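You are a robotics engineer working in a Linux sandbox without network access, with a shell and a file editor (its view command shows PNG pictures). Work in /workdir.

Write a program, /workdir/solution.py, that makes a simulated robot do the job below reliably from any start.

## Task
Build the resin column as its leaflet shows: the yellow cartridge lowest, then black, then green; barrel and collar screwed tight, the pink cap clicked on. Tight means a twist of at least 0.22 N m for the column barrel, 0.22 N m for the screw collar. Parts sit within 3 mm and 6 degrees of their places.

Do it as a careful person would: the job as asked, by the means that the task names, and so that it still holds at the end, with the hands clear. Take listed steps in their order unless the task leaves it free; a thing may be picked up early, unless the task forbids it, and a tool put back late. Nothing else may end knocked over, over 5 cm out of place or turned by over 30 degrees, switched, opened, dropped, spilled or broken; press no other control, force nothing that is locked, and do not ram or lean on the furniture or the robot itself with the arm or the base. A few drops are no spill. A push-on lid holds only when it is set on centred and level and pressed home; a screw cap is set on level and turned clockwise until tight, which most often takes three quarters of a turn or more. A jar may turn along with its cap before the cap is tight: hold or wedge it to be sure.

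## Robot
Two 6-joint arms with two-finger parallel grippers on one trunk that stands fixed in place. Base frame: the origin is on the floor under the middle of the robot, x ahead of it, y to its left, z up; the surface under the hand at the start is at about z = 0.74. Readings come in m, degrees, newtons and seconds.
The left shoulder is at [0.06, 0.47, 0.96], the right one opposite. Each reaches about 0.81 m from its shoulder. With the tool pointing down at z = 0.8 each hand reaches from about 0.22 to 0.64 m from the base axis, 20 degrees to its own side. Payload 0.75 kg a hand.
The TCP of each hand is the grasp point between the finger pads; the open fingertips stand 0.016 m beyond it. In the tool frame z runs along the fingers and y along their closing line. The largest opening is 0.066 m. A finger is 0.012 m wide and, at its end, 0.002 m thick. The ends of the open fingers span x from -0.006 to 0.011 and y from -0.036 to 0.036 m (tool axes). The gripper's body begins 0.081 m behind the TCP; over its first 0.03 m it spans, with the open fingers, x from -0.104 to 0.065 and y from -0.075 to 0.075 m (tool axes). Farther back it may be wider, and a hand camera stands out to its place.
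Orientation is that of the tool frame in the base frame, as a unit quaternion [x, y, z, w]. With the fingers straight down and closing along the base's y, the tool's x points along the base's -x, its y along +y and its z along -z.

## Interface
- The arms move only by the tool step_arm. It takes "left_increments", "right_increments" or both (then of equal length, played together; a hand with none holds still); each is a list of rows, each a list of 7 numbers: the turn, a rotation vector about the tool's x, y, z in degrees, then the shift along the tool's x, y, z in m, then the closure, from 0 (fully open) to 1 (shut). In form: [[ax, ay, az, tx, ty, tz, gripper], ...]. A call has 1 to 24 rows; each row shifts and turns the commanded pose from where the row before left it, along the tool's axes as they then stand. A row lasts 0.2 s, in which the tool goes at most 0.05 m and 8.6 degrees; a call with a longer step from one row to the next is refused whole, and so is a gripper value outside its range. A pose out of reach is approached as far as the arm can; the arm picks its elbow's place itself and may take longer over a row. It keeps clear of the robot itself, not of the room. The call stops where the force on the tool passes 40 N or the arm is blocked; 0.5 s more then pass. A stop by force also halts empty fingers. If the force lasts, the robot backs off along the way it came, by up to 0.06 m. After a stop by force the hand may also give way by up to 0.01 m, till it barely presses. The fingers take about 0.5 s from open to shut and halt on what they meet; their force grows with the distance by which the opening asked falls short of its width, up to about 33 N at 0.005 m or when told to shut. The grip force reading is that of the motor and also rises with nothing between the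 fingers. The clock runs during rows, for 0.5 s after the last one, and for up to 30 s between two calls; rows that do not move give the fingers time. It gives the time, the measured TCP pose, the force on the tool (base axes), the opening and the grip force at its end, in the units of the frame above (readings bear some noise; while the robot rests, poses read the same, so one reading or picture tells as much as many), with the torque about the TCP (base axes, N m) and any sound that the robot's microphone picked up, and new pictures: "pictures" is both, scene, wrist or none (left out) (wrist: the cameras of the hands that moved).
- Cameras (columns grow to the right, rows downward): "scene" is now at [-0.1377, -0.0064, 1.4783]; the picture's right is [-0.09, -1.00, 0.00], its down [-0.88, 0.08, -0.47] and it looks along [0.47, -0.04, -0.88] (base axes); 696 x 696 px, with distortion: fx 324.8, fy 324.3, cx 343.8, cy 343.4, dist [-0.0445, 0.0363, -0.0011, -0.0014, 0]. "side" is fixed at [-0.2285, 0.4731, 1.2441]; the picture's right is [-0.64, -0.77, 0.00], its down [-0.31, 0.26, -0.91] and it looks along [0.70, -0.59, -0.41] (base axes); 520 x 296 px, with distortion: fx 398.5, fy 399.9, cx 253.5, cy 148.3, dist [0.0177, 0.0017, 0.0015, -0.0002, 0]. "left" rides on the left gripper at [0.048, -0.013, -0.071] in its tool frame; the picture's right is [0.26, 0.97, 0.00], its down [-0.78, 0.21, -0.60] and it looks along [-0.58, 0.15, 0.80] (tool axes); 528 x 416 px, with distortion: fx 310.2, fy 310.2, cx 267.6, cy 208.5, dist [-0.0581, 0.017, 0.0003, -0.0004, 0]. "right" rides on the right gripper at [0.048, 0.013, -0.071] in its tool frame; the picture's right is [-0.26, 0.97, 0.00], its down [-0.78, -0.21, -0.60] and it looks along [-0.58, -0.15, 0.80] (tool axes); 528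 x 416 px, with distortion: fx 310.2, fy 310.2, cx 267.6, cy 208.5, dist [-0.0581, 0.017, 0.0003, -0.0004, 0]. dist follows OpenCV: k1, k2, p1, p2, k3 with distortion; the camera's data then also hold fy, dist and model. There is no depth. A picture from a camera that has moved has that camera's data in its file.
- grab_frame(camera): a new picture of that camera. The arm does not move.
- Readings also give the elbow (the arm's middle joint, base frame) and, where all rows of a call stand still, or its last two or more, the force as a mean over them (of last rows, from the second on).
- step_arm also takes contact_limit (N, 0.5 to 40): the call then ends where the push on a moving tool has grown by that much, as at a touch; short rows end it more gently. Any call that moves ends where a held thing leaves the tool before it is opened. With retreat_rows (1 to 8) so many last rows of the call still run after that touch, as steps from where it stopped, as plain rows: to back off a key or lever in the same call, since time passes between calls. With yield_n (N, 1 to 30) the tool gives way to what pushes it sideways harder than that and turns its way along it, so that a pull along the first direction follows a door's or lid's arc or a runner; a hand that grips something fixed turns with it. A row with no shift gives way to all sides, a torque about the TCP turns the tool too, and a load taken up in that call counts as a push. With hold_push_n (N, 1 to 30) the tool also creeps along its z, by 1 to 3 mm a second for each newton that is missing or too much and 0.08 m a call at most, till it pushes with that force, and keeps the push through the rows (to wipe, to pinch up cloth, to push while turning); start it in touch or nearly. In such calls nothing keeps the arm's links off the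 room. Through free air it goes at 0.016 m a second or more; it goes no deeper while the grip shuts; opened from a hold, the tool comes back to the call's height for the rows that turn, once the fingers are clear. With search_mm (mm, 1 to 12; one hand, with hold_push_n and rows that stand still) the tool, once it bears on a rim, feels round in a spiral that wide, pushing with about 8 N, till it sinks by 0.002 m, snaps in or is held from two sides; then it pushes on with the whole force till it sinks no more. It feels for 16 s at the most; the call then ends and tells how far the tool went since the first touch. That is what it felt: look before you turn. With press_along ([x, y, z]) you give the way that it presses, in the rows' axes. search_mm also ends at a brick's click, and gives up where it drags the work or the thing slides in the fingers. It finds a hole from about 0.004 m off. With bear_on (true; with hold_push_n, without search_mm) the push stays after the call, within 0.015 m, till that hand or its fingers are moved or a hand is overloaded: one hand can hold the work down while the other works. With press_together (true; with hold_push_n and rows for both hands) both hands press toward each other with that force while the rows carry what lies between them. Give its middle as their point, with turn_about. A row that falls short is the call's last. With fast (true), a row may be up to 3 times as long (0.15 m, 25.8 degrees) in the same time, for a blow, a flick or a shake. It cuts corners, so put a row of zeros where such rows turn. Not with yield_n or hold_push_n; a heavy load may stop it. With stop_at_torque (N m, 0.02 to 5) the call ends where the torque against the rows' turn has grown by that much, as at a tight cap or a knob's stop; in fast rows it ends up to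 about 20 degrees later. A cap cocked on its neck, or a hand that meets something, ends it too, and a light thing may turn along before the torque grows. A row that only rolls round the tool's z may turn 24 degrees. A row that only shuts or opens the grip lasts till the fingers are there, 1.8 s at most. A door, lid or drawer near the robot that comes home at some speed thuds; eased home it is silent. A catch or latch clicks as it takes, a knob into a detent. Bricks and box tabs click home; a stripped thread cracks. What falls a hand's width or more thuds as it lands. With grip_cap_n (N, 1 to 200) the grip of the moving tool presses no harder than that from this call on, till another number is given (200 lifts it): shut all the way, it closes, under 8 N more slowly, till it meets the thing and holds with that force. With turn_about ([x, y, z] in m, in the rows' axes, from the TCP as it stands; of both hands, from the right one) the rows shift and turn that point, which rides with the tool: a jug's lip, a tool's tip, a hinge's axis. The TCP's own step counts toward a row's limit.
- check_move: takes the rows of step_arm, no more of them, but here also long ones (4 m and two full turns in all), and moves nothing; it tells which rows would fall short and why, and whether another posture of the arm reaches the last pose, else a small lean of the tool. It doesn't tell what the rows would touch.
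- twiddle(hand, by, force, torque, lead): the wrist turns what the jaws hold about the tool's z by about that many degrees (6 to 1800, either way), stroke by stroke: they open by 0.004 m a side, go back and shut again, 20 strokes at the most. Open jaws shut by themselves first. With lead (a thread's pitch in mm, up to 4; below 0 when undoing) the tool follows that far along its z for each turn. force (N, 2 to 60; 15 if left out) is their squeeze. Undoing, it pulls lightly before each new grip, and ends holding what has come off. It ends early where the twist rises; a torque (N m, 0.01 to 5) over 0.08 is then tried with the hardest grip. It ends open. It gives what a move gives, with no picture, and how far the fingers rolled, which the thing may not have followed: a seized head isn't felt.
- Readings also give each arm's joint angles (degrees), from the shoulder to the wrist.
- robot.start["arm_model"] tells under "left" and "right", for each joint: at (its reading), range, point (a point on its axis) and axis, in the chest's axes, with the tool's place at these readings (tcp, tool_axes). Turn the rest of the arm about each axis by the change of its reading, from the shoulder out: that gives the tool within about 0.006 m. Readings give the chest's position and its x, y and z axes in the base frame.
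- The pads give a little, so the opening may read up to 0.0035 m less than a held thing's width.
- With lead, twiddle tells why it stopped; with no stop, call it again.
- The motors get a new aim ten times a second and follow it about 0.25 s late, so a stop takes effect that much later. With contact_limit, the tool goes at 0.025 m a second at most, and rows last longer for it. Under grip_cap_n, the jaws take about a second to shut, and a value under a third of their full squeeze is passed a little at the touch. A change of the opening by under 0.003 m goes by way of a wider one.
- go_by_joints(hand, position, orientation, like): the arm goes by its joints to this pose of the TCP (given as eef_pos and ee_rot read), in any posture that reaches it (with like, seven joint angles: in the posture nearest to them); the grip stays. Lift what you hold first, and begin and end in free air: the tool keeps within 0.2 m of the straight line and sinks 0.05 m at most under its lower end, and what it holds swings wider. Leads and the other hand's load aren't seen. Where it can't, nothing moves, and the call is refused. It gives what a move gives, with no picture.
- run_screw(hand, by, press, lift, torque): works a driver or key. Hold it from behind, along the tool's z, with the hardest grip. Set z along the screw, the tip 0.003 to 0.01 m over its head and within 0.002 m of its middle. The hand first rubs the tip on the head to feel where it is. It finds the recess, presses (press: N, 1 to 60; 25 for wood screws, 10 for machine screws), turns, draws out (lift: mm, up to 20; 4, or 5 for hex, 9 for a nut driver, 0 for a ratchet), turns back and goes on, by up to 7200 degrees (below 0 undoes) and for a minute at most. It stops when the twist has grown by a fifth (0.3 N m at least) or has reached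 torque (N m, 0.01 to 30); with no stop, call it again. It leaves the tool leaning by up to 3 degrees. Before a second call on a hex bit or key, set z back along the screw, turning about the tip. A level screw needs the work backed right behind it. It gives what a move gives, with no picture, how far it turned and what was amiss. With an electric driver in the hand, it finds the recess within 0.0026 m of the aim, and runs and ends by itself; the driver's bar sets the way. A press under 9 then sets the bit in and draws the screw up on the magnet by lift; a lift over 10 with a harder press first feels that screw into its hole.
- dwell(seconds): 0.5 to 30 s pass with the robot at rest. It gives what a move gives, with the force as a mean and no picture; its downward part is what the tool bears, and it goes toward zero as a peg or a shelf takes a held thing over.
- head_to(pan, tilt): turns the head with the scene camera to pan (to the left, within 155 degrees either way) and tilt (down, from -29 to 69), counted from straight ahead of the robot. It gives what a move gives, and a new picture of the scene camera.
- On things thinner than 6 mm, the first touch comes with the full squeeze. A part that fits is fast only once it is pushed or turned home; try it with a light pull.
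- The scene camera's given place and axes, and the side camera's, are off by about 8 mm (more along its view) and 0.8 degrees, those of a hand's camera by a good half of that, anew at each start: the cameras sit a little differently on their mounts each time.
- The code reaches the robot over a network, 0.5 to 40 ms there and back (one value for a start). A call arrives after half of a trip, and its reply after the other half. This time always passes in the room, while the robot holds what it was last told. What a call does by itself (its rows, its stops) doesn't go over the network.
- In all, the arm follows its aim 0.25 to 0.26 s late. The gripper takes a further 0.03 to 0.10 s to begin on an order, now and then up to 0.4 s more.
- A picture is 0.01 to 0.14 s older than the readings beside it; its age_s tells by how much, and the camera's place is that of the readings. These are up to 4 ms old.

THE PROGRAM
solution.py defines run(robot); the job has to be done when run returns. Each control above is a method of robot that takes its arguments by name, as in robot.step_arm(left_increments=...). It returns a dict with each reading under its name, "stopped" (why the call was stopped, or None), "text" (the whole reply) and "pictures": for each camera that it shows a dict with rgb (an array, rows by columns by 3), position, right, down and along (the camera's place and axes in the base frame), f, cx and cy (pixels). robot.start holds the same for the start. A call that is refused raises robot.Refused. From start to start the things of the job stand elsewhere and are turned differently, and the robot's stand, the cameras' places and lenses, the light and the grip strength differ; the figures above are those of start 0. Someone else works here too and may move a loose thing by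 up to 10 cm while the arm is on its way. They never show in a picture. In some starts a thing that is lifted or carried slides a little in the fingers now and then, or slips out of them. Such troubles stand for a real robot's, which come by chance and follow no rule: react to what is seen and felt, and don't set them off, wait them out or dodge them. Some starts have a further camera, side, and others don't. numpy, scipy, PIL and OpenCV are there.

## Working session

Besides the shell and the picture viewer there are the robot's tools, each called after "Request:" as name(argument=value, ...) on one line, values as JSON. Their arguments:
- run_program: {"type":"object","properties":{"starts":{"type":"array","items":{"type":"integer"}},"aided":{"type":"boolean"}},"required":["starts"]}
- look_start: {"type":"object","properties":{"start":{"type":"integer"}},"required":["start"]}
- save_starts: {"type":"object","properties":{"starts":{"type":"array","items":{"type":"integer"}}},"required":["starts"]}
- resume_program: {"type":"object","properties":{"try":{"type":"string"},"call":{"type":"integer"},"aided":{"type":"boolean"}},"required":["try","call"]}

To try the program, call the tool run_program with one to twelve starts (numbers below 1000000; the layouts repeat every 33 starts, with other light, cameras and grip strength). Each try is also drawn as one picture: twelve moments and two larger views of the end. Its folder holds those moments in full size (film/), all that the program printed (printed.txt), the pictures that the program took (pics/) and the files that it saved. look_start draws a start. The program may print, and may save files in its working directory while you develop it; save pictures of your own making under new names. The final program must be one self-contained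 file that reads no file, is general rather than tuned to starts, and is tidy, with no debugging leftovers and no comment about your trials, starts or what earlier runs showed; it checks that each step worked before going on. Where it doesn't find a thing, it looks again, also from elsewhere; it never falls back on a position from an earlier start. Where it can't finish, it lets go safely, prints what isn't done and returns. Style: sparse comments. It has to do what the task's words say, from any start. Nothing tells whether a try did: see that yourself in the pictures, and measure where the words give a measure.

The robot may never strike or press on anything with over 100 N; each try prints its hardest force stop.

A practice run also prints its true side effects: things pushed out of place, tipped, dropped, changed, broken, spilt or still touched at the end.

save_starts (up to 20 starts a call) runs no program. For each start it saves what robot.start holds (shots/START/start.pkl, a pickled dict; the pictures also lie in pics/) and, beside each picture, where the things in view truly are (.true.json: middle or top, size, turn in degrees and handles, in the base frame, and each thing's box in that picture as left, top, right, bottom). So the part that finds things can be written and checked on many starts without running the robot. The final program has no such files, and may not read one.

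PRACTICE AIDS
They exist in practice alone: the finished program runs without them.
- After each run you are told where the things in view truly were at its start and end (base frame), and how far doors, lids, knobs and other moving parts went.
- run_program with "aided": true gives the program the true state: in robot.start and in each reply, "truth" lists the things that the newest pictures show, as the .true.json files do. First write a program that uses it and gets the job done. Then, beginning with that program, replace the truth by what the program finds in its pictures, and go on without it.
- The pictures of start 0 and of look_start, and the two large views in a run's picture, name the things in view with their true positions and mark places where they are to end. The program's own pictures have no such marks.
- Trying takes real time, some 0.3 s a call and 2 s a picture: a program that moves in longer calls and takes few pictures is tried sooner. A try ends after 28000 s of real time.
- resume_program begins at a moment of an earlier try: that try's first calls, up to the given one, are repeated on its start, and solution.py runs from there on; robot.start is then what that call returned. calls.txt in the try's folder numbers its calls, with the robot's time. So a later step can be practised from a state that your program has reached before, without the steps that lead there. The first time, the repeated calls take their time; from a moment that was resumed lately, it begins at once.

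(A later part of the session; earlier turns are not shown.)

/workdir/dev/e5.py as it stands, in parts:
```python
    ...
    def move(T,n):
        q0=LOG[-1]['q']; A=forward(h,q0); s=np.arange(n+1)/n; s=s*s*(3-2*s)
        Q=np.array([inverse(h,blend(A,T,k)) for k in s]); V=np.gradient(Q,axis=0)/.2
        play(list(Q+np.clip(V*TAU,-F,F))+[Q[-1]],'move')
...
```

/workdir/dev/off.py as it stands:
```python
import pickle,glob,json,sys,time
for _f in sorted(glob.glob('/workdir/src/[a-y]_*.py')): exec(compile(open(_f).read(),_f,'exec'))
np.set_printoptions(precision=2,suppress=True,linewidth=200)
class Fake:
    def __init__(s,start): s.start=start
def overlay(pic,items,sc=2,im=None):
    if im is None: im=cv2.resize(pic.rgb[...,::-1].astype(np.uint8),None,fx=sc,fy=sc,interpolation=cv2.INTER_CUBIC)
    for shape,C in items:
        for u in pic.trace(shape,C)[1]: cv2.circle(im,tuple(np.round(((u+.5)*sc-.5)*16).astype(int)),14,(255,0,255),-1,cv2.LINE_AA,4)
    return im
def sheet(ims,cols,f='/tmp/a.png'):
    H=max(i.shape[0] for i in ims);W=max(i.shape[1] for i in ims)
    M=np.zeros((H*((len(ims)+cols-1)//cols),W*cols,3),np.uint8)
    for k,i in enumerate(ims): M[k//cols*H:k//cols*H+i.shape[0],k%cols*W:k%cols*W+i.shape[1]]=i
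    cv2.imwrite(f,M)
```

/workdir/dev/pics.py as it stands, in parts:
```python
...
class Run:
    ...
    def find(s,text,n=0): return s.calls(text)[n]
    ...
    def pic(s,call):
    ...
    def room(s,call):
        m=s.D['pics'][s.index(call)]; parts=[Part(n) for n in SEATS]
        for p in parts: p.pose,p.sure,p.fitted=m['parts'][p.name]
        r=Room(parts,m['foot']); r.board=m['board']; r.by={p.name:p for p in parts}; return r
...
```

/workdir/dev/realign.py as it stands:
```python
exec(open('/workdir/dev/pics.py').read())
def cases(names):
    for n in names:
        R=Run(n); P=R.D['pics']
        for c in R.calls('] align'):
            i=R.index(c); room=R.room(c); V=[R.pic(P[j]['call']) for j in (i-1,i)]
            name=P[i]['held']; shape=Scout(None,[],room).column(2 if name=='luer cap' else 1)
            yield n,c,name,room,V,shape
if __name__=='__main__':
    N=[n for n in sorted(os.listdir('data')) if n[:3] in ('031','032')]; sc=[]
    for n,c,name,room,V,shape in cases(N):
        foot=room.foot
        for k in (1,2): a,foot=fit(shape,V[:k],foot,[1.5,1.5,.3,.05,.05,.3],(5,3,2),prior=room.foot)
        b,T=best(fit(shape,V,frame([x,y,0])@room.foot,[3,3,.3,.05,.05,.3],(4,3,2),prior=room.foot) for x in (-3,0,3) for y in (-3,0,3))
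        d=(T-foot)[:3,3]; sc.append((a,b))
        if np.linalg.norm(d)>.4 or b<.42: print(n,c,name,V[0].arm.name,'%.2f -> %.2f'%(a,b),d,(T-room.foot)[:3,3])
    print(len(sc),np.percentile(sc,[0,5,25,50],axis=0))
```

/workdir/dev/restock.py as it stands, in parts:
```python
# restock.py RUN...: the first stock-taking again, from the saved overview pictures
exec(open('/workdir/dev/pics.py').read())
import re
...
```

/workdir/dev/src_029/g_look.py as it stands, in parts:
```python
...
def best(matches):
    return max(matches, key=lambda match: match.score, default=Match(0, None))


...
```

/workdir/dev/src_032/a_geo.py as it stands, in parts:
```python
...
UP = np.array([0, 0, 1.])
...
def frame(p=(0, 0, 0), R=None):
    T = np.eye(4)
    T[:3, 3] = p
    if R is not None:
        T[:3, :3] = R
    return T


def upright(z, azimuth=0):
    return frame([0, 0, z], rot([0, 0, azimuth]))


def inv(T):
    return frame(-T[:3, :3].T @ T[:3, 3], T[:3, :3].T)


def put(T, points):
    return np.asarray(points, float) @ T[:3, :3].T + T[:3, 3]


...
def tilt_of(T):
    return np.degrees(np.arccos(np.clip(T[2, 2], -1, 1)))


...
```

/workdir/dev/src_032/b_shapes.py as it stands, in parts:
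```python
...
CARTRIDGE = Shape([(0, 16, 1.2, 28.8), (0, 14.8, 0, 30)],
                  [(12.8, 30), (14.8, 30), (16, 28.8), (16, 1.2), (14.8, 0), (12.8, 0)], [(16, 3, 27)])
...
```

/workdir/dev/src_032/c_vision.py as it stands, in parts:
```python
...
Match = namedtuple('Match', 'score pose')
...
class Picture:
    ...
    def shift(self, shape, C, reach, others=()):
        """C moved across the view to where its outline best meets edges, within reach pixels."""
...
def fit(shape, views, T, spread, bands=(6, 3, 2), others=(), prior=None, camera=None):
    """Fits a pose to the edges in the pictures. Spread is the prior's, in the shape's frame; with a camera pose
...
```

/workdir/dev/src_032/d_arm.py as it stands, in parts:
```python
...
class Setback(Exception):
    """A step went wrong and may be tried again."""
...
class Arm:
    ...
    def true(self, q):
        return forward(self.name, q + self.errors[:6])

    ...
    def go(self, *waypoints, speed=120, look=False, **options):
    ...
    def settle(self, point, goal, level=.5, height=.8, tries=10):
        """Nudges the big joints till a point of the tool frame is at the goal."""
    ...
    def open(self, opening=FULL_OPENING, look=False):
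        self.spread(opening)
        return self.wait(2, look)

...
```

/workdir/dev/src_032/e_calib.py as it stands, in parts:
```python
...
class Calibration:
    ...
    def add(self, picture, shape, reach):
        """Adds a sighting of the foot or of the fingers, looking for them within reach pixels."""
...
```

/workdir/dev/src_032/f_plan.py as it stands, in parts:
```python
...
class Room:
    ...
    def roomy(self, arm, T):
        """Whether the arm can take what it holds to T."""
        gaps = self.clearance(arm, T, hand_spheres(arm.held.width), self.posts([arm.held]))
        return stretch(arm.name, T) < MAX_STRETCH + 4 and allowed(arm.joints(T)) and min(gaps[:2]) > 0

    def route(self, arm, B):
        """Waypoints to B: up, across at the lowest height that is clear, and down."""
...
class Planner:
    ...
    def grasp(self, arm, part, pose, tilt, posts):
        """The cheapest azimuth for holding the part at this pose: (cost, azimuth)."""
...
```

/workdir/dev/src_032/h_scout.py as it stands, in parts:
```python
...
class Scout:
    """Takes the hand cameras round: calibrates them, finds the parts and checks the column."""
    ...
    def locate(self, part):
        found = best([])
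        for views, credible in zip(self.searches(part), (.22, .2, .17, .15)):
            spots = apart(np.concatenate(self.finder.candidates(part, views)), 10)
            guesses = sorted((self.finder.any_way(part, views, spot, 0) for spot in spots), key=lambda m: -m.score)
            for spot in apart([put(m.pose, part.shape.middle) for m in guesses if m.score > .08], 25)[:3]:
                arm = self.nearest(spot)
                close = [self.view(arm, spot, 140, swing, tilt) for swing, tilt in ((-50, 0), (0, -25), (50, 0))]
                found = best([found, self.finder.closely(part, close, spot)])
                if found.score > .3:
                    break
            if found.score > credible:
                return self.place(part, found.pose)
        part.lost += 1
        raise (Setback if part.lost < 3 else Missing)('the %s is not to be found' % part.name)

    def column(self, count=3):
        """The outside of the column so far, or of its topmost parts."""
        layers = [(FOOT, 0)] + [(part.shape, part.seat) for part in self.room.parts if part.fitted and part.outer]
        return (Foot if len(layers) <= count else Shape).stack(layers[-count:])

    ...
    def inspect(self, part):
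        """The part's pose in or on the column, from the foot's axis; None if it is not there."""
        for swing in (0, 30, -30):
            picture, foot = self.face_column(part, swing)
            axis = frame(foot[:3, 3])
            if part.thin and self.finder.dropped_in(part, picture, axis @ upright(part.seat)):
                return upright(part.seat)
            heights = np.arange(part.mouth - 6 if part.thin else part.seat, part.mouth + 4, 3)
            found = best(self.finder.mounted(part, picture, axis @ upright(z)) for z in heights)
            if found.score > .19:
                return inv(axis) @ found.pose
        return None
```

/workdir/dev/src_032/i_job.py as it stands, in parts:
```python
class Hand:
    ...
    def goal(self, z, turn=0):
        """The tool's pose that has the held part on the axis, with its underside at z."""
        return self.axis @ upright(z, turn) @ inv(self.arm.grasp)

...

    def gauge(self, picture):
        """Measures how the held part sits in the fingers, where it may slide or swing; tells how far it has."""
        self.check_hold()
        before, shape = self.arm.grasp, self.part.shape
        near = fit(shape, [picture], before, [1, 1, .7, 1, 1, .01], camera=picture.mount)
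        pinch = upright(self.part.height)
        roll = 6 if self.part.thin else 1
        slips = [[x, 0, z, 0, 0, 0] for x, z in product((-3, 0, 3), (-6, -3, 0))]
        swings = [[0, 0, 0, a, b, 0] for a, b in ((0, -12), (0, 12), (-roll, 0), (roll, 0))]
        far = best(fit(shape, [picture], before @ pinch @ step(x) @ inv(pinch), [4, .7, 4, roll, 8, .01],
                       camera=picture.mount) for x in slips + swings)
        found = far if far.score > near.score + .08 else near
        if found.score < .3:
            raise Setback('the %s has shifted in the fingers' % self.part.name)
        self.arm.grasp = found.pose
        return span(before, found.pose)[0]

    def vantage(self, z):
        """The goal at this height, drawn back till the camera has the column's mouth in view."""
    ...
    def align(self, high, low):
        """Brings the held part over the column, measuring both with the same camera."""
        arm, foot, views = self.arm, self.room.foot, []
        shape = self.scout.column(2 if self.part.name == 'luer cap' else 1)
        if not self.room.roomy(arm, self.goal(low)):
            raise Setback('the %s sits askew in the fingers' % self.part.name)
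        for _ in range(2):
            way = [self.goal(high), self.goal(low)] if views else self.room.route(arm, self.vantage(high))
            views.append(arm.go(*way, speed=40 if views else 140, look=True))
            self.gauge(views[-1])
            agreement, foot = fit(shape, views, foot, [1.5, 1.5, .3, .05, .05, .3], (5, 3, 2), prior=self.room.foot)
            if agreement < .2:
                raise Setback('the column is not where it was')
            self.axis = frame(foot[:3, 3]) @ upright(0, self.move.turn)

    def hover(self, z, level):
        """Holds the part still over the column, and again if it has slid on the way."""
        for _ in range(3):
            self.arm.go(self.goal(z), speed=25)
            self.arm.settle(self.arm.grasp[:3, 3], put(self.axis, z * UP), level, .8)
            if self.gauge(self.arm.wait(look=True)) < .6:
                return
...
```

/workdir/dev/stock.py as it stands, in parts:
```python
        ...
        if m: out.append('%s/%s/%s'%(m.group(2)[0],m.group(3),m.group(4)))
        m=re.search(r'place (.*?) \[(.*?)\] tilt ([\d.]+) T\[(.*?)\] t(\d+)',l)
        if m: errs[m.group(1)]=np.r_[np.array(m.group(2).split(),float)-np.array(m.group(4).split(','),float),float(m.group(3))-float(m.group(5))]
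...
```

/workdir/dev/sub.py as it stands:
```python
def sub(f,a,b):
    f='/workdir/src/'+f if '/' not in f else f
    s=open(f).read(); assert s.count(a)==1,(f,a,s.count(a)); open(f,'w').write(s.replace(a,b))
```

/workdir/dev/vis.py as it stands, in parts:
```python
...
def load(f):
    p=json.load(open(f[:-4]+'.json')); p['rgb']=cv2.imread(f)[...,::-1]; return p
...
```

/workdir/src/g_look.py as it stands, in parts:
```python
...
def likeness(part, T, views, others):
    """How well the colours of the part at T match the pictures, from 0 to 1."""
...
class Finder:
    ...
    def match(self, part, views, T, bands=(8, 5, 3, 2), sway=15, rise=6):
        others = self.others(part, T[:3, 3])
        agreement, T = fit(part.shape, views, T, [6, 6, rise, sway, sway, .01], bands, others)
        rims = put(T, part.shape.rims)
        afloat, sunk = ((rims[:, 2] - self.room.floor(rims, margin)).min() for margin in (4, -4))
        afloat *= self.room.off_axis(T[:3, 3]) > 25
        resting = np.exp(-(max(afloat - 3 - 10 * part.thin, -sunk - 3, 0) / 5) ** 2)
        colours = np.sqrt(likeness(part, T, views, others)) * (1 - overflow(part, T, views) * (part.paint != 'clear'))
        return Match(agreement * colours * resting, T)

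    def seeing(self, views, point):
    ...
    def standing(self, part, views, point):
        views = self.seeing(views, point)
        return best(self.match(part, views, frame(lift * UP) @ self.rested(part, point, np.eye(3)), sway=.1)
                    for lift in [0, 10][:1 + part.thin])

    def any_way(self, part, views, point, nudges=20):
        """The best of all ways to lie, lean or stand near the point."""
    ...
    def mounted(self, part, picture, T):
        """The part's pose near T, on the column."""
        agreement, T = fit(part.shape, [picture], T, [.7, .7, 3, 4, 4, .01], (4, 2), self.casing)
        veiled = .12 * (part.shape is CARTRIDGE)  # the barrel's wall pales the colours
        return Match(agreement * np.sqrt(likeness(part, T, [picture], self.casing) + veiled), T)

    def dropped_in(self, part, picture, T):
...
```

```bash
cd /workdir; ls shots | head -50 | tr '\n' ' '; ls shots/1 shots/1/pics; python - <<'EOF'
import json,glob,numpy as np
names=set()
for d in sorted(glob.glob('shots/*'),key=lambda d:int(d.split('/')[1])):
    T={}
    for f in glob.glob(d+'/**/*.true.json',recursive=True):
        j=json.load(open(f)); j=j if isinstance(j,list) else j.get('things',j)
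        for t in j: T[t['name']]=t
    if 'column foot' not in T: print(d,'no foot'); continue
    f=np.array(T['column foot']['centre'])*1000
    out=[]
    for n,t in T.items():
        names.add(n)
        if 'centre' not in t: continue
        c=np.array(t['centre'])*1000-f
        if (c[0]>100 or c[0]<-165 or abs(c[1])>260): out.append('%s %s t%s'%(n,c[:2].round(),t.get('tilt')))
    print(d.split('/')[1],f[:2].round(),out)
print(names)
EOF
```

```text
0 1 10 11 12 13 14 15 16 17 18 19 2 20 21 22 23 24 25 26 27 28 29 3 30 31 32 4 5 6 7 8 9 shots/1:
pics
start.pkl

shots/1/pics:
000_left.json
000_left.png
000_left.true.json
000_right.json
000_right.png
000_right.true.json
000_scene.json
000_scene.png
000_scene.true.json
000_side.json
000_side.png
000_side.true.json
0 [470. -30.] ['resin cartridge [-182.  163.] t0', 'blue scrub top [  0. 465.] tNone', 'resin column leaflet [252.  32.] t0']
1 [470.  20.] ['guard cartridge [-180. -158.] t19', 'folded scrub top [   6. -439.] t0']
2 [470. 170.] ['carbon cartridge [-196. -108.] t0', 'folded scrub top [   6. -439.] t0', 'blue scrub top [  0. 465.] tNone', 'resin column leaflet [266. -26.] t0']
3 [520. 120.] ['screw collar [-191.  -40.] t0', 'blue scrub top [  0. 465.] tNone', 'folded scrub top [   6. -439.] t0']
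4 [470. -30.] ['resin cartridge [-178. -109.] t21', 'carbon cartridge [-198.   84.] t90', 'luer cap [-184. -184.] t0', 'folded scrub top [   6. -439.] t0', 'resin column leaflet [238.   5.] t0']
5 [470. 120.] ['resin cartridge [-196. -181.] t0', 'carbon cartridge [-187.  -20.] t0', 'folded scrub top [   6. -439.] t0', 'blue scrub top [  0. 465.] tNone', 'resin column leaflet [262. -24.] t0']
6 [520.  20.] ['resin cartridge [-202.   19.] t0', 'carbon cartridge [-195.   90.] t0', 'luer cap [-176. -152.] t0', 'folded scrub top [   6. -439.] t0']
7 [470.  70.] ['carbon cartridge [-182.   79.] t0', 'guard cartridge [-184.    0.] t0', 'column head [-183.  137.] t0', 'screw collar [-169. -197.] t18']
8 [470.  70.] ['resin cartridge [-181.  -76.] t18']
9 [470. 120.] ['blue scrub top [  0. 465.] tNone', 'folded scrub top [   6. -439.] t0', 'resin column leaflet [263. -39.] t0']
10 [470. 120.] ['luer cap [ 112. -146.] t0', 'folded scrub top [   6. -439.] t0', 'resin column leaflet [243.  36.] t0', 'blue scrub top [  0. 465.] tNone']
11 [520.  20.] ['luer cap [-177.   39.] t90', 'folded scrub top [ -11. -444.] t0']
12 [470. 120.] ['column head [-179.  185.] t26', 'blue scrub top [  0. 465.] tNone', 'folded scrub top [   6. -439.] t0']
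13 [470.  70.] ['luer cap [-186. -224.] t90']
14 [470. -30.] ['folded scrub top [   6. -439.] t0', 'resin column leaflet [263.  -9.] t0', 'blue scrub top [  0. 465.] tNone']
15 [520.  20.] ['folded scrub top [ -11. -444.] t0']
16 [470. -30.] ['guard cartridge [-181.  -36.] t18', 'luer cap [-187. -147.] t0']
17 [470. 170.] ['carbon cartridge [-190.  100.] t90', 'folded scrub top [   6. -439.] t0']
18 [520. 120.] ['carbon cartridge [-196.   51.] t0', 'column head [-180.  152.] t22', 'blue scrub top [  0. 465.] tNone', 'folded scrub top [   6. -439.] t0', 'resin column leaflet [266.  12.] t0']
19 [470. -30.] ['column head [-181.   74.] t20', 'folded scrub top [   6. -439.] t0', 'blue scrub top [  0. 465.] tNone', 'resin column leaflet [231.   4.] t0']
20 [470. -30.] ['column head [-182.  164.] t0', 'luer cap [127.  22.] t90', 'folded scrub top [   6. -439.] t0', 'resin column leaflet [251.   4.] t0']
21 [520. -30.] ['carbon cartridge [-184.   52.] t0']
22 [470.  70.] ['guard cartridge [-197. -233.] t90', 'resin column leaflet [241.  -6.] t0', 'folded scrub top [   6. -439.] t0']
23 [520. 120.] ['carbon cartridge [-195.  100.] t90', 'column head [-178.  188.] t30', 'blue scrub top [  0. 465.] tNone', 'folded scrub top [   6. -439.] t0', 'resin column leaflet [262.  -3.] t0']
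24 [470. -30.] ['resin cartridge [-178.  -18.] t22', 'blue scrub top [  0. 465.] tNone', 'folded scrub top [ -11. -444.] t0', 'resin column leaflet [251.   7.] t0']
25 [520.  70.] ['carbon cartridge [-204.   82.] t0', 'guard cartridge [-182. -130.] t0', 'screw collar [-181.  -15.] t12']
26 [570.  20.] ['folded scrub top [   6. -439.] t0']
27 [470. -30.] ['resin cartridge [-183.  -40.] t17', 'guard cartridge [-186. -225.] t0', 'resin column leaflet [274.  -5.] t0', 'folded scrub top [   6. -439.] t0', 'blue scrub top [  1. 465.] tNone']
28 [520.  20.] ['guard cartridge [-199.  -74.] t0', 'column head [-178.  188.] t47', 'luer cap [ 118. -171.] t90', 'blue scrub top [  1. 465.] tNone']
29 [520. 120.] ['guard cartridge [-195. -208.] t0', 'column barrel [-196.  199.] t0', 'folded scrub top [   6. -439.] t0']
30 [470. 170.] ['guard cartridge [-194.  -37.] t90', 'column head [-179.   17.] t25', 'luer cap [-186. -121.] t0', 'folded scrub top [   6. -439.] t0', 'resin column leaflet [246.   2.] t0']
31 [520. -30.] ['resin cartridge [-189.   80.] t0', 'carbon cartridge [-182.    4.] t0', 'blue scrub top [  0. 465.] tNone']
32 [520. -30.] []
{'column foot', 'blue scrub top', 'resin cartridge', 'column barrel', 'carbon cartridge', 'luer cap', 'seal ring', 'folded scrub top', 'column head', 'resin column leaflet', 'column kit board', 'guard cartridge', 'small frit', 'large frit', 'screw collar'}
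```

```bash
cd /workdir; python - <<'EOF'
exec(open('/workdir/dev/sub.py').read())
sub('g_look.py','''        return Match(agreement * colours * resting, T)
''','''        on_leaflet = put(inv(self.room.board) @ T, part.shape.middle)[0] > 140
        toppling = part.shape.height > 50 and 15 < tilt_of(T) % 90 < 75
        return Match(agreement * colours * resting / (1 + on_leaflet + toppling), T)
''')
sub('h_scout.py','''            guesses = sorted((self.finder.any_way(part, views, spot, 0) for spot in spots), key=lambda m: -m.score)
''','''            guesses = [best([self.finder.standing(part, views, spot), self.finder.any_way(part, views, spot, 0)])
                       for spot in spots]
            guesses.sort(key=lambda match: -match.score)
''')
sub('g_look.py','''        veiled = .12 * (part.shape is CARTRIDGE)  # the barrel's wall pales the colours
        return Match(agreement * np.sqrt(likeness(part, T, [picture], self.casing) + veiled), T)
''','''        colours = likeness(part, T, [picture], self.casing)
        if part.shape is CARTRIDGE:  # the barrel's wall pales them
            colours = min(1, .35 + 3 * colours)
        return Match(agreement * np.sqrt(colours), T)
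''')
sub('h_scout.py',"if found.score > .19:","if found.score > (.19 if part.thin else .33):")
EOF
grep -h "inspect" data/03[12]_*/log.txt | sed 's/T\[.*//' | awk '{ $1="";$2=""; print}' | cut -c1-150 | grep -E "cartridge|head" | head -100
```

```text
  inspect yellow cartridge [-0.2 0.1 52.8] tilt 0.2 53:0.41 53:0.28 59:0.15 62:0.14 66:0.11 72:0.10 72:0.12 75:0.10 81:0.12 80:0.13 83:0.12 87:0.13 87
  inspect black cartridge [ 0.4 -0.2 82.1] tilt 1.9 82:0.37 82:0.36 86:0.18 90:0.13 94:0.10 97:0.11 100:0.07 104:0.06 106:0.07 111:0.10 115:0.14 115:0
  inspect green cartridge none 118:0.09 116:0.10 120:0.13 121:0.13 123:0.10 128:0.05 132:0.10 134:0.08 136:0.06 141:0.07 142:0.06 146:0.06 149:0.06 15
  inspect green cartridge [ 0. -0. 112.7] tilt 0.4 113:0.46 115:0.29 119:0.20 121:0.17 123:0.16 131:0.13 132:0.18 134:0.12 136:0.15 138:0.14 143:0.11 
  inspect column head [ 0.5 -0.3 148.9] tilt 0.3 149:0.73 149:0.48 157:0.32 158:0.24 160:0.15
  inspect yellow cartridge [ 0.1 -0.5 53.3] tilt 0.4 53:0.43 53:0.35 56:0.19 60:0.15 64:0.10 70:0.11 70:0.10 75:0.09 78:0.11 80:0.13 82:0.11 88:0.11 8
  inspect black cartridge [ 0.2 -0.1 81.9] tilt 0.9 82:0.43 81:0.39 86:0.19 93:0.16 93:0.15 98:0.12 100:0.11 103:0.09 107:0.05 109:0.06 115:0.09 116:0
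  inspect green cartridge [ -0.1 -0.3 112.7] tilt 0.4 112:0.41 115:0.30 119:0.20 121:0.16 123:0.14 131:0.16 131:0.16 133:0.12 135:0.10 137:0.08 143:0.
  inspect column head [ 0.3 -0.2 148.9] tilt 0.6 149:0.66 150:0.39 155:0.25 156:0.17 161:0.08
  inspect yellow cartridge [ 0.1 -0.7 53.5] tilt 0.1 54:0.34 54:0.28 57:0.15 61:0.13 67:0.11 68:0.10 70:0.09 74:0.07 81:0.06 82:0.11 81:0.12 88:0.11 8
  inspect black cartridge [ 0.2 -0.6 82.9] tilt 1.1 83:0.29 82:0.26 85:0.16 91:0.10 94:0.07 97:0.07 101:0.06 103:0.05 108:0.04 111:0.09 113:0.07 116:0
  inspect green cartridge [ 0.1 0. 112.6] tilt 0.6 112:0.36 116:0.23 119:0.19 122:0.14 124:0.12 130:0.11 131:0.13 134:0.09 136:0.07 138:0.08 143:0.06 
  inspect column head [ 0.2 -0.1 148.6] tilt 0.7 149:0.63 152:0.38 156:0.31 157:0.18 161:0.12
  inspect yellow cartridge [-0.2 -0.3 52.5] tilt 0.4 52:0.48 54:0.26 58:0.17 61:0.16 67:0.12 67:0.12 70:0.10 74:0.08 78:0.12 79:0.13 83:0.11 86:0.11 8
  inspect black cartridge [ 0. 0.2 82.3] tilt 0.7 82:0.40 82:0.33 87:0.17 93:0.12 95:0.10 97:0.11 101:0.09 104:0.08 108:0.09 110:0.11 115:0.10 115:0.1
  inspect green cartridge [ 0.3 0.1 113. ] tilt 1.0 113:0.39 115:0.30 119:0.21 122:0.17 125:0.14 127:0.12 132:0.16 133:0.12 135:0.10 138:0.06 144:0.08
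  inspect column head [ 0.5 -0.5 148.3] tilt 0.6 148:0.71 149:0.50 155:0.32 158:0.18 160:0.13
  inspect yellow cartridge [ 0. -0.2 53.1] tilt 0.3 53:0.38 53:0.29 56:0.18 59:0.14 64:0.09 69:0.10 70:0.09 73:0.08 79:0.11 80:0.11 83:0.11 87:0.12 87
  inspect black cartridge [ 0. -0.6 82.6] tilt 0.7 82:0.35 82:0.31 85:0.16 93:0.11 94:0.10 96:0.09 101:0.07 104:0.06 109:0.06 112:0.09 114:0.08 115:0.
  inspect green cartridge [ 0.1 0.1 113. ] tilt 0.7 113:0.41 115:0.28 119:0.20 121:0.15 124:0.14 128:0.09 131:0.13 133:0.11 135:0.08 138:0.08 142:0.07
  inspect column head [ 0.3 -0. 148.7] tilt 0.7 149:0.63 152:0.37 155:0.30 157:0.21 160:0.13
  inspect yellow cartridge [-0.4 -0.4 52.6] tilt 0.2 53:0.44 53:0.31 58:0.19 61:0.15 65:0.10 70:0.12 71:0.12 75:0.10 79:0.14 80:0.16 83:0.13 87:0.12 8
  inspect black cartridge [ 0.3 0. 82.3] tilt 1.2 82:0.43 82:0.40 89:0.19 91:0.17 95:0.12 97:0.11 100:0.09 103:0.08 107:0.07 111:0.09 115:0.11 115:0.1
  inspect green cartridge none 116:0.13 115:0.14 119:0.13 121:0.16 123:0.12 130:0.06 134:0.11 133:0.10 136:0.07 139:0.07 144:0.06 146:0.06 151:0.08 15
  inspect green cartridge none 117:0.12 115:0.14 119:0.13 121:0.15 124:0.11 126:0.07 133:0.10 133:0.09 137:0.06 138:0.09 143:0.04 146:0.06 150:0.08 15
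  inspect green cartridge none 116:0.13 116:0.14 119:0.12 121:0.16 123:0.12 128:0.05 134:0.10 133:0.10 136:0.07 138:0.08 144:0.06 146:0.06 151:0.09 15
  inspect green cartridge [ 0.4 -0.1 113.7] tilt 0.8 114:0.42 115:0.35 119:0.21 121:0.19 123:0.12 132:0.10 133:0.13 133:0.13 134:0.09 139:0.09 141:0.0
  inspect column head [ 0.2 -0.5 149.3] tilt 0.3 149:0.66 152:0.41 156:0.30 157:0.22 161:0.14
  inspect yellow cartridge [-0.3 -0.7 52.9] tilt 0.5 53:0.39 53:0.24 58:0.14 62:0.14 66:0.10 70:0.12 72:0.10 75:0.09 82:0.10 82:0.12 84:0.12 88:0.13 8
  inspect black cartridge [ 0.5 -0.5 82.6] tilt 1.2 83:0.39 83:0.36 85:0.22 90:0.14 94:0.11 97:0.10 101:0.07 104:0.07 107:0.06 112:0.07 115:0.12 116:0
  inspect green cartridge [ 0.3 -0.4 113. ] tilt 0.8 113:0.40 115:0.33 119:0.19 121:0.16 123:0.14 131:0.09 131:0.17 134:0.13 137:0.10 139:0.11 143:0.0
  inspect column head [ 0.3 -0.4 149.8] tilt 0.3 150:0.68 149:0.65 155:0.32 159:0.22 162:0.16
  inspect yellow cartridge [ 0.1 -0.3 53.1] tilt 0.2 53:0.33 52:0.27 56:0.17 59:0.14 65:0.07 68:0.10 70:0.08 73:0.07 78:0.09 80:0.11 81:0.09 87:0.11 8
  inspect black cartridge [-0.2 -0.2 82.1] tilt 0.8 82:0.37 82:0.28 87:0.16 90:0.11 95:0.10 97:0.10 101:0.08 103:0.08 109:0.09 112:0.10 115:0.11 115:0
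  inspect green cartridge [ 0.1 -0.1 112.9] tilt 0.6 113:0.36 116:0.25 119:0.20 122:0.14 125:0.13 127:0.10 131:0.12 133:0.10 135:0.07 138:0.05 143:0.0
  inspect column head [ 0.1 -0.1 148. ] tilt 0.7 148:0.57 153:0.39 155:0.26 158:0.13 160:0.12
  inspect yellow cartridge [-0. -0.2 53. ] tilt 0.7 53:0.42 53:0.33 56:0.19 61:0.16 65:0.12 71:0.11 72:0.12 74:0.11 79:0.11 81:0.15 83:0.14 88:0.12 87
  inspect black cartridge [ 0.2 0.2 82.1] tilt 1.3 82:0.34 82:0.28 86:0.16 93:0.13 94:0.11 97:0.09 100:0.09 104:0.09 108:0.11 110:0.10 115:0.13 116:0.
  inspect green cartridge [ 0.2 0.4 113.1] tilt 0.4 113:0.35 115:0.34 119:0.20 121:0.20 123:0.09 128:0.05 133:0.11 133:0.11 136:0.06 140:0.09 141:0.07
  inspect column head [ -0.1 -0. 149.5] tilt 1.6 150:0.21 151:0.18 156:0.11 158:0.11 161:0.06
  inspect yellow cartridge [-0.1 -0.4 52.9] tilt 0.3 53:0.47 53:0.31 58:0.17 61:0.15 65:0.12 72:0.10 72:0.11 74:0.10 81:0.10 80:0.10 84:0.09 87:0.11 8
  inspect black cartridge [ 0. -0.1 81.8] tilt 1.3 82:0.36 81:0.34 89:0.18 92:0.15 94:0.12 96:0.12 100:0.11 103:0.08 108:0.07 110:0.09 116:0.11 115:0.
  inspect green cartridge [ -0.3 0.1 112.6] tilt 0.7 112:0.41 115:0.24 119:0.17 120:0.12 125:0.07 129:0.06 133:0.10 133:0.10 136:0.11 138:0.11 145:0.0
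  inspect column head [ 0.4 -0.2 149.6] tilt 0.1 150:0.65 152:0.39 156:0.33 157:0.22 161:0.14
  inspect yellow cartridge [-0.1 -0.4 52.9] tilt 0.3 53:0.39 53:0.29 57:0.15 61:0.14 64:0.11 68:0.09 71:0.09 77:0.10 79:0.09 81:0.13 84:0.12 87:0.12 8
  inspect black cartridge [ 0.1 -0.5 82.4] tilt 1.1 83:0.36 82:0.34 88:0.13 93:0.12 95:0.09 98:0.08 102:0.10 104:0.10 108:0.09 110:0.09 116:0.10 116:0
  inspect green cartridge [ 0.3 -0.1 113.5] tilt 0.7 114:0.42 115:0.29 119:0.20 121:0.18 123:0.08 131:0.07 134:0.11 133:0.12 134:0.08 141:0.11 142:0.0
  inspect column head [ 0.6 -0.7 149.8] tilt 0.4 150:0.69 150:0.70 154:0.34 158:0.24 159:0.13
  inspect yellow cartridge [ 0.1 -0.5 52.9] tilt 0.4 53:0.36 53:0.24 59:0.14 62:0.13 68:0.10 70:0.12 72:0.10 75:0.08 80:0.10 81:0.10 87:0.09 87:0.11 8
  inspect black cartridge [ 0.2 0.1 83. ] tilt 1.3 83:0.36 83:0.32 85:0.18 90:0.13 95:0.10 98:0.09 100:0.08 104:0.07 107:0.07 112:0.11 115:0.10 116:0.
  inspect green cartridge none 117:0.09 116:0.11 120:0.15 122:0.16 123:0.13 130:0.08 132:0.12 135:0.09 136:0.08 139:0.07 142:0.04 147:0.05 149:0.06 15
  inspect green cartridge [ 0. -0.2 112.9] tilt 0.4 113:0.46 116:0.27 120:0.22 122:0.15 123:0.11 130:0.09 131:0.10 134:0.10 136:0.09 140:0.10 144:0.05
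  inspect column head [ 0.3 -0.6 149.7] tilt 0.2 150:0.65 150:0.64 156:0.40 157:0.22 162:0.15
  inspect yellow cartridge [-0.2 -0. 53. ] tilt 0.6 53:0.37 53:0.28 58:0.15 62:0.14 65:0.11 71:0.13 72:0.11 74:0.10 82:0.11 81:0.12 83:0.11 88:0.13 88
  inspect black cartridge [ 0.6 -0. 82.1] tilt 1.6 82:0.31 82:0.28 87:0.13 93:0.14 93:0.12 96:0.11 101:0.07 103:0.06 107:0.05 111:0.07 116:0.11 115:0.
  inspect green cartridge [ -0.2 -0. 112.9] tilt 0.9 113:0.40 115:0.26 120:0.20 121:0.15 124:0.13 129:0.10 132:0.12 134:0.11 135:0.09 139:0.10 144:0.0
  inspect column head [ 0.4 -0.1 149.1] tilt 0.3 149:0.63 149:0.50 155:0.31 156:0.25 161:0.14
```

```bash
cd /workdir; cat > dev/reinspect.py <<'EOF'
exec(open('/workdir/dev/pics.py').read())
import re,collections
S=collections.defaultdict(list)
for n in sys.argv[1:]:
    R=Run(n)
    for l in R.log:
        m=re.match(r'\[(\d+) \d+\] inspect (\w+ \w+) (none|\[.*?\])',l)
        if not m: continue
        c=int(m.group(1)); room=R.room(c); part=room.by[m.group(2)]
        if part.thin: continue
        p=R.pic(c); sc=Scout(None,[],room); shape=sc.column(4); foot=room.foot
        shifted = p.pose @ p.shift(shape, inv(p.pose) @ foot, 25)
        foot = best(fit(shape, [p], T, [5, 5, .3, .05, .05, 3], prior=foot) for T in (foot, shifted)).pose
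        axis=frame(foot[:3,3])
        f=best(sc.finder.mounted(part,p,axis@upright(z)) for z in np.arange(part.seat,part.mouth+4,3))
        t=re.search(r'T\[(.*?)\]',l); tz=float(t.group(1).split(',')[2]) if t else 0
        there=abs(tz-748-part.seat-part.shape.height/2)<4
        S[part.name,there].append(f.score)
        if there and f.score<.42 or not there: print(n,c,part.name,there,m.group(3),'%.2f'%f.score,(inv(axis)@f.pose)[:3,3],l[l.find(' T['):][:40])
for k,v in S.items(): print(k,len(v),np.percentile(v,[0,10,50,100]))
EOF
(python dev/reinspect.py $(ls data | grep -E "^(027|029|031)") > /tmp/r1.txt 2>&1 & python dev/reinspect.py $(ls data | grep -E "^032") > /tmp/r2.txt 2>&1; wait); cat /tmp/r1.txt /tmp/r2.txt
```

```text
029_start54 160 column barrel False [-0.1  0.2 56.6] 0.58 [-0.13  0.2  56.57]  T[520, -30, 858] t0 z[805, 911] y141.0 
031_start100 238 green cartridge False none 0.23 [ -0.57  -0.16 119.37]  T[334, 64, 764] t0 z[749, 779] y-33.0 @
('column barrel', True) 15 [0.47 0.48 0.53 0.59]
('yellow cartridge', True) 13 [0.54 0.59 0.67 0.74]
('black cartridge', True) 13 [0.44 0.51 0.64 0.72]
('green cartridge', True) 12 [0.57 0.58 0.64 0.71]
('column head', True) 12 [0.57 0.58 0.65 0.73]
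('screw collar', True) 12 [0.61 0.63 0.72 0.77]
('luer cap', True) 12 [0.56 0.58 0.63 0.66]
('column barrel', False) 1 [0.58 0.58 0.58 0.58]
('green cartridge', False) 1 [0.23 0.23 0.23 0.23]
032_start105 283 green cartridge False none 0.25 [ -0.2    0.02 120.48]  T[492, -116, 763] t0 z[748, 778] y-161.
032_start105 335 green cartridge False none 0.23 [ -0.25   0.04 120.2 ]  T[492, -115, 763] t0 z[748, 778] y-179.
032_start105 384 green cartridge False none 0.25 [ -0.27   0.01 120.37]  T[491, -114, 763] t0 z[748, 778] y169.0
032_start112 304 column head False [ -0.1  -0.  149.5] 0.21 [ -0.15  -0.   149.53]  T[334, 39, 770] t67 z[737, 804] y-124.0
032_start112 440 luer cap False none 0.01 [ -0.02  -0.04 186.53]  T[333, -123, 756] t0 z[748, 764] y-171.
032_start112 477 luer cap False none 0.01 [ -0.01  -0.02 186.43]  T[333, -124, 756] t0 z[748, 764] y-174.
032_start112 513 luer cap False none 0.01 [ -0.02  -0.01 186.3 ]  T[334, -124, 756] t0 z[748, 764] y-176.
032_start112 556 luer cap False none 0.01 [  0.01  -0.02 186.5 ]  T[333, -122, 756] t0 z[748, 764] y-178.
032_start112 594 luer cap False none 0.01 [  0.01   0.02 186.17]  T[334, -124, 756] t0 z[748, 764] y-174.
032_start112 632 luer cap False none 0.01 [ -0.     0.01 186.19]  T[334, 41, 756] t0 z[748, 764] y150.0 @
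032_start112 661 luer cap False none 0.01 [  0.02  -0.03 186.58]  T[334, 40, 756] t0 z[748, 764] y144.0 @
032_start112 692 luer cap False none 0.01 [ -0.01  -0.02 186.39]  T[334, 40, 756] t0 z[748, 764] y137.0 @
032_start112 716 luer cap False none 0.01 [  0.02  -0.02 186.56]  T[335, 41, 756] t0 z[748, 764] y133.0 @
032_start115 204 green cartridge False none 0.25 [ -0.42  -0.07 120.19]  T[336, -3, 764] t0 z[748, 779] y-160.0 
('column barrel', True) 11 [0.47 0.5  0.55 0.6 ]
('yellow cartridge', True) 11 [0.56 0.58 0.67 0.81]
('black cartridge', True) 11 [0.5  0.52 0.62 0.69]
('green cartridge', True) 11 [0.5  0.57 0.59 0.67]
('column head', True) 10 [0.57 0.62 0.65 0.71]
('screw collar', True) 11 [0.65 0.66 0.77 0.79]
('luer cap', True) 10 [0.57 0.59 0.6  0.65]
('green cartridge', False) 4 [0.23 0.24 0.25 0.25]
('column head', False) 1 [0.21 0.21 0.21 0.21]
('luer cap', False) 9 [0.01 0.01 0.01 0.01]
```

```bash
cd /workdir; python - <<'EOF'
exec(open('/workdir/dev/sub.py').read())
sub('i_job.py','''        shape = self.scout.column(2 if self.part.name == 'luer cap' else 1)
        if not self.room.roomy(arm, self.goal(low)):
            raise Setback('the %s sits askew in the fingers' % self.part.name)
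        for _ in range(2):
            way = [self.goal(high), self.goal(low)] if views else self.room.route(arm, self.vantage(high))
            views.append(arm.go(*way, speed=40 if views else 140, look=True))
            self.gauge(views[-1])
            agreement, foot = fit(shape, views, foot, [1.5, 1.5, .3, .05, .05, .3], (5, 3, 2), prior=self.room.foot)
            if agreement < .2:
                raise Setback('the column is not where it was')
            self.axis = frame(foot[:3, 3]) @ upright(0, self.move.turn)

    def hover(self, z, level):
        """Holds the part still over the column, and again if it has slid on the way."""
        for _ in range(3):
            self.arm.go(self.goal(z), speed=25)
            self.arm.settle(self.arm.grasp[:3, 3], put(self.axis, z * UP), level, .8)
''','''        shape = self.scout.column(2 if self.part.name in ('screw collar', 'luer cap') else 1)
        for _ in range(2):
            self.check_room(low)
            way = [self.goal(high), self.goal(low)] if views else self.room.route(arm, self.vantage(high))
            views.append(arm.go(*way, speed=40 if views else 140, look=True))
            self.gauge(views[-1])
            near = fit(shape, views, foot, [1.5, 1.5, .3, .05, .05, .3], (5, 3, 2), prior=self.room.foot)
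            far = best(fit(shape, views, frame([x, y, 0]) @ self.room.foot, [2.5, 2.5, .3, .05, .05, .3], (3, 2))
                       for x, y in product(range(-4, 5, 2), repeat=2))
            agreement, foot = far if far.score > near.score + .1 else near
            if agreement < .22:
                raise Setback('the column is not where it was')
            self.axis = frame(foot[:3, 3]) @ upright(0, self.move.turn)

    def hover(self, z, level, height=.8):
        """Holds the part still over the column, and again if it has slid on the way."""
        for _ in range(3):
            self.check_room(z)
            self.arm.go(self.goal(z), speed=25)
            self.arm.settle(self.arm.grasp[:3, 3], put(self.axis, z * UP), level, height)
''')
sub('i_job.py','''    def gauge(self, picture):
''','''    def check_room(self, z):
        if not self.room.roomy(self.arm, self.goal(z)):
            raise Setback('the %s sits askew in the fingers' % self.part.name)

    def gauge(self, picture):
''')
EOF
cat > /tmp/al.py <<'EOF'
__name__='x'
exec(open('/workdir/dev/realign.py').read())
sc=[]
for n,c,name,room,V,shape in cases(sys.argv[1:]):
    shape=Scout(None,[],room).column(2 if name in ('luer cap','screw collar') else 1)
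    foot=room.foot; out=[]
    for k in (1,2):
        views=V[:k]
        near = fit(shape, views, foot, [1.5, 1.5, .3, .05, .05, .3], (5, 3, 2), prior=room.foot)
        far = best(fit(shape, views, frame([x, y, 0]) @ room.foot, [2.5, 2.5, .3, .05, .05, .3], (3, 2)) for x, y in product(range(-4, 5, 2), repeat=2))
        a,foot = far if far.score > near.score + .1 else near
        out.append((near.score,far.score,*(foot-room.foot)[:2,3]))
    sc.append((out[0][0],a))
    if any(o[1]>o[0]+.1 for o in out) or a<.35 or max(out[0][:2])<.3: print(n,c,name,np.array(out).ravel(),flush=True)
print(len(sc),np.percentile(sc,[0,5,25,50],axis=0))
EOF
(python /tmp/al.py $(ls data | grep -E "^(029|031)") 032_start99 032_start115 > /tmp/r1.txt 2>&1 & python /tmp/al.py $(ls data | grep -E "^032_start1(0|1[234])") > /tmp/r2.txt 2>&1; wait); cat /tmp/r1.txt /tmp/r2.txt
```

```text
029_start64 352 screw collar [ 0.38  0.52  4.04 -1.88  0.42  0.45  3.96 -1.63]
029_start64 482 luer cap [ 0.43  0.57  1.72 -2.17  0.56  0.55  1.56 -2.21]
031_start100 214 black cartridge [ 0.28  0.57  1.74 -2.07  0.49  0.46  1.33 -1.69]
031_start100 323 screw collar [ 0.44  0.66  0.56 -2.89  0.53  0.48  0.56 -2.4 ]
032_start115 234 small frit [ 0.31  0.57 -2.24  0.32  0.66  0.58 -2.73  0.81]
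032_start115 360 luer cap [ 0.46  0.58  1.57 -1.78  0.57  0.53  1.3  -1.67]
95 [[0.28 0.42]
 [0.45 0.48]
 [0.54 0.56]
 [0.61 0.62]]
032_start101 235 screw collar [ 0.44  0.63 -0.44  1.5   0.6   0.49 -0.51  1.37]
032_start105 246 green cartridge [ 0.26  0.58  1.73 -2.18  0.57  0.57  1.51 -2.09]
032_start105 296 green cartridge [ 0.24  0.53  1.92 -1.9   0.55  0.54  1.97 -1.63]
032_start105 347 green cartridge [ 0.26  0.55  1.83 -1.63  0.56  0.49  2.1  -1.16]
032_start105 439 small frit [ 0.48  0.59 -1.67  1.1   0.66  0.59 -1.63  1.1 ]
032_start112 241 small frit [0.41 0.59 2.05 0.15 0.48 0.48 1.78 0.3 ]
032_start113 265 small frit [ 0.53  0.67 -0.7   1.8   0.65  0.64 -0.67  1.69]
032_start113 310 screw collar [0.48 0.63 0.09 1.86 0.59 0.59 0.07 1.9 ]
104 [[0.24 0.4 ]
 [0.45 0.49]
 [0.53 0.55]
 [0.59 0.59]]
```

```bash
cd /workdir; sed -i 's/if agreement < .22:/if agreement < .25:/' src/i_job.py; python dev/hov.py 031 032; grep -n "" data/032_start112/log.txt | sed -n '/PLAN column head/,/PLAN screw/p' | sed 's/ z\[[0-9, ]*\] y[-0-9.]*//; s/  */ /g' | cut -c1-170 | head -60
```

```text
large frit         n 14 ok 14 settles mean 9.3 max 25 fails 9 swing>2: 2 stirs [14]
seal ring          n 14 ok 14 settles mean 5.4 max 10 fails 3 swing>2: 0 stirs [14]
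column barrel      n 13 ok 13 settles mean 9.0 max 25 fails 4 swing>2: 0 stirs [13]
yellow cartridge   n 13 ok 13 settles mean 2.5 max 7 fails 0 swing>2: 0 stirs [ 0 10  3]
black cartridge    n 13 ok 13 settles mean 3.6 max 13 fails 1 swing>2: 0 stirs [ 0 10  3]
green cartridge    n 16 ok 13 settles mean 4.8 max 16 fails 2 swing>2: 1 stirs [0 9 4 0 0 0 0 0 0 0 0 0 3]
small frit         n 13 ok 13 settles mean 5.8 max 10 fails 4 swing>2: 1 stirs [13]
column head        n 13 ok 12 settles mean 8.4 max 27 fails 5 swing>2: 1 stirs [ 1 11  1]
screw collar       n 13 ok 13 settles mean 4.1 max 10 fails 2 swing>2: 0 stirs [ 0 13]
luer cap           n 22 ok 22 settles mean 2.4 max 7 fails 0 swing>2: 0 stirs [ 0 14  7  1]
182:[256 637] PLAN column head left cost 5 tilt 10 az -45 turn -44 sweep 0 none
183:[257 640] seen column head 0.65 [373.3 20.3 770. ] tilt 0.1 [ 2.25 -0.8 0.42] T[373, 17, 769] t0 @257
184:[258 642] seen column head 0.43 [373.3 20.3 769.8] tilt 0.2 [ 0.07 -0. -0.17] T[373, 17, 769] t0 @258
185:[260 646] settle True 1 [-0. 1.23 -0.13]
186:[261 648] shut 15 [ 0.03 -0.47 -0.12] open 11.8
187:[262 650] gauge [-0.83 0.17 1.11 0.11 -0.42 -0. ] 0.72/0.74 z 21.3 open 11.8 T[373, 18, 789] t0 @262
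188:[263 654] gauge [-0.01 -0.09 0.25 -0.1 -0.12 -0. ] 0.73/0.73 z 172.5 open 11.8 T[469, 72, 941] t1 @263
189:[264 656] gauge [-0.03 0. 0.15 0.03 -0.14 -0. ] 0.70/0.70 z 163.5 open 11.8 T[470, 72, 932] t1 @264
190:[264 656] align [0.75 0.54 0.19] 0.58
191:[275 669] settle False 10 [-0.13 0.1 1.78]
192:[276 669] gauge [ 2.82 0.03 0.62 0.24 -6.89 0.02] 0.55/0.69 z 163.0 open 11.8 T[470, 71, 931] t5 @276
193:[284 680] settle True 7 [ 0.79 -1.01 -0.41]
194:[285 681] gauge [ 1.85 -0.02 -0.6 -0.22 -3.22 -0. ] 0.47/0.67 z 159.0 open 11.8 T[471, 70, 927] t3 @285
195:[296 694] settle False 10 [-1.04 0.96 0.35]
196:[297 695] gauge [ 3.46 -0.17 0.32 -0.4 -7.3 -0.04] 0.46/0.58 z 161.2 open 11.8 T[468, 73, 930] t8 @297
197:[297 695] hover 160.5 [ 1.33 -1.56 161.2 -5.41 5.66]
198:[298 696] SETBACK the column head has shifted in the fingers
199:[298 696] PUT AWAY column head
200:[301 705] let go column head
201:[304 711] column [-0.84 1.34 0.14 0.03 0.01 0.19] [468.44 76.36 748.49] T[469, 72, 778] t0 @304
202:[304 711] inspect column head [ -0.1 -0. 149.5] tilt 1.6 150:0.21 151:0.18 156:0.11 158:0.11 161:0.06 T[334, 39, 770] t67 @304
203:[304 711] place column head [468.4 76.4 918. ] tilt 0.0 T[334, 39, 770] t67 @304
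204:[304 711] PLAN screw collar right cost 103 tilt 10 az 30 turn 60 sweep 0 [333.9 44.4 748.5] tilt 0.0
```

```bash
cd /workdir; cat > /tmp/j.py <<'EOF'
exec(open('/workdir/dev/pics.py').read())
for n in ['032_start112','032_start105','032_start99']:
  R=Run(n)
  for arm in ('left','right'):
    P=[p for p in R.D['plays'] if p['arm']==arm]
    q=np.array([p['q1'] for p in P]); r=np.array([p['joints'] for p in P])
    print(n,arm,len(P),'third',r[:,2].min(),r[:,2].max())
    r=r[:,[0,1,3,4,5,6]]
    for i in range(6):
        A=np.c_[r[:,i],np.ones(len(r))]; c=np.linalg.lstsq(A,q[:,i],rcond=None)[0]; e=q[:,i]-A@c
        ok=q[:,2]>60
        print('  ',i,c.round(4),'sd %.3f max %.2f'%(e.std(),abs(e).max()),'bent sd %.3f mean diff %.3f'%(e[ok].std(),(q[ok,i]-np.sign(c[0])*r[ok,i]).mean()))
EOF
python /tmp/j.py; python - <<'EOF'
import pickle
s=pickle.load(open('/workdir/shots/1/start.pkl','rb')); print(s['arm_model']['left'] if isinstance(s['arm_model']['left'],dict) else s['arm_model'])
EOF
```

```text
032_start112 left 506 third 0.0 0.0
   0 [-1.   -0.01] sd 0.035 max 0.10 bent sd 0.037 mean diff -0.001
   1 [ 1.   11.23] sd 0.093 max 1.59 bent sd 0.043 mean diff 11.214
   2 [  1.   -11.01] sd 0.171 max 3.01 bent sd 0.073 mean diff -11.182
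   3 [-1.    0.01] sd 0.072 max 0.23 bent sd 0.083 mean diff 0.008
   4 [1. 0.] sd 0.119 max 1.55 bent sd 0.082 mean diff -0.076
   5 [-1.   -0.05] sd 0.078 max 0.26 bent sd 0.088 mean diff -0.054
032_start112 right 102 third 0.0 0.0
   0 [ 1. -0.] sd 0.035 max 0.10 bent sd 0.033 mean diff -0.002
   1 [ 1.   11.22] sd 0.055 max 0.16 bent sd 0.043 mean diff 11.225
   2 [  1.   -11.11] sd 0.091 max 0.28 bent sd 0.059 mean diff -11.195
   3 [ 1. -0.] sd 0.068 max 0.19 bent sd 0.071 mean diff -0.012
   4 [ 1.   -0.02] sd 0.083 max 0.22 bent sd 0.071 mean diff -0.061
   5 [1.   0.04] sd 0.075 max 0.20 bent sd 0.078 mean diff 0.049
032_start105 left 237 third 0.0 0.0
   0 [-1.   -0.01] sd 0.037 max 0.11 bent sd 0.040 mean diff 0.006
   1 [ 1.   11.24] sd 0.054 max 0.16 bent sd 0.042 mean diff 11.232
   2 [  1.   -11.09] sd 0.098 max 0.32 bent sd 0.069 mean diff -11.217
   3 [-1.  0.] sd 0.082 max 0.24 bent sd 0.091 mean diff 0.009
   4 [ 1.   -0.06] sd 0.101 max 0.26 bent sd 0.074 mean diff -0.014
   5 [-1.   -0.05] sd 0.092 max 0.33 bent sd 0.104 mean diff -0.058
032_start105 right 398 third 0.0 0.0
   0 [1.   0.02] sd 0.036 max 0.10 bent sd 0.038 mean diff 0.000
   1 [ 1.   11.26] sd 0.062 max 0.19 bent sd 0.038 mean diff 11.247
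   2 [  1.   -11.09] sd 0.114 max 0.35 bent sd 0.058 mean diff -11.228
   3 [1. 0.] sd 0.081 max 0.24 bent sd 0.073 mean diff -0.051
   4 [ 1.   -0.12] sd 0.106 max 0.31 bent sd 0.073 mean diff -0.019
   5 [1.   0.04] sd 0.087 max 0.28 bent sd 0.084 mean diff 0.101
032_start99 left 167 third 0.0 0.0
   0 [-1.    0.02] sd 0.035 max 0.09 bent sd 0.036 mean diff 0.003
   1 [ 1.   11.21] sd 0.062 max 0.18 bent sd 0.045 mean diff 11.222
   2 [  1.   -11.14] sd 0.103 max 0.38 bent sd 0.052 mean diff -11.200
   3 [-1.    0.01] sd 0.069 max 0.20 bent sd 0.067 mean diff -0.004
   4 [1.   0.03] sd 0.091 max 0.23 bent sd 0.066 mean diff -0.040
   5 [-1.   -0.04] sd 0.066 max 0.16 bent sd 0.068 mean diff -0.033
032_start99 right 207 third 0.0 0.0
   0 [1.   0.01] sd 0.033 max 0.11 bent sd 0.044 mean diff 0.009
   1 [ 1.   11.22] sd 0.055 max 0.22 bent sd 0.046 mean diff 11.223
   2 [  1.   -11.15] sd 0.096 max 0.49 bent sd 0.054 mean diff -11.199
   3 [ 1.   -0.01] sd 0.069 max 0.21 bent sd 0.071 mean diff -0.024
   4 [ 1.  -0.1] sd 0.092 max 0.36 bent sd 0.061 mean diff -0.060
   5 [1.   0.06] sd 0.081 max 0.23 bent sd 0.088 mean diff 0.077
{'at': [50.55, 8.67, 0.0, 82.01, -0.03, 90.28, 50.33], 'range': [[-175.0, 175.0], [-104.0, 70.0], [0.0, 0.0], [2.0, 178.0], [-175.0, 175.0], [-105.0, 126.0], [-175.0, 175.0]], 'point': [[0.06, 0.47, -0.048], [0.06, 0.47, 0.0], [0.06, 0.47, 0.0], [0.1262, 0.3896, 0.2876], [0.2532, 0.2352, 0.2852], [0.3167, 0.158, 0.284], [0.3157, 0.1594, 0.1793]], 'axis': [[0.0, 0.0, -1.0], [0.7722, 0.6354, 0.0], [0.0, 0.0, 0.0], [0.7722, 0.6354, 0.0], [-0.6353, 0.7722, 0.012], [0.7722, 0.6354, 0.0006], [0.0103, -0.0134, 0.9999]], 'slides': [False, False, False, False, False, False, False], 'tcp': [0.3148, 0.1606, 0.0843], 'tool_axes': [[-1.0, 0.003, 0.0095], [0.0032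, 0.9999, 0.0134], [-0.0095, 0.0134, -0.9999]]}
```

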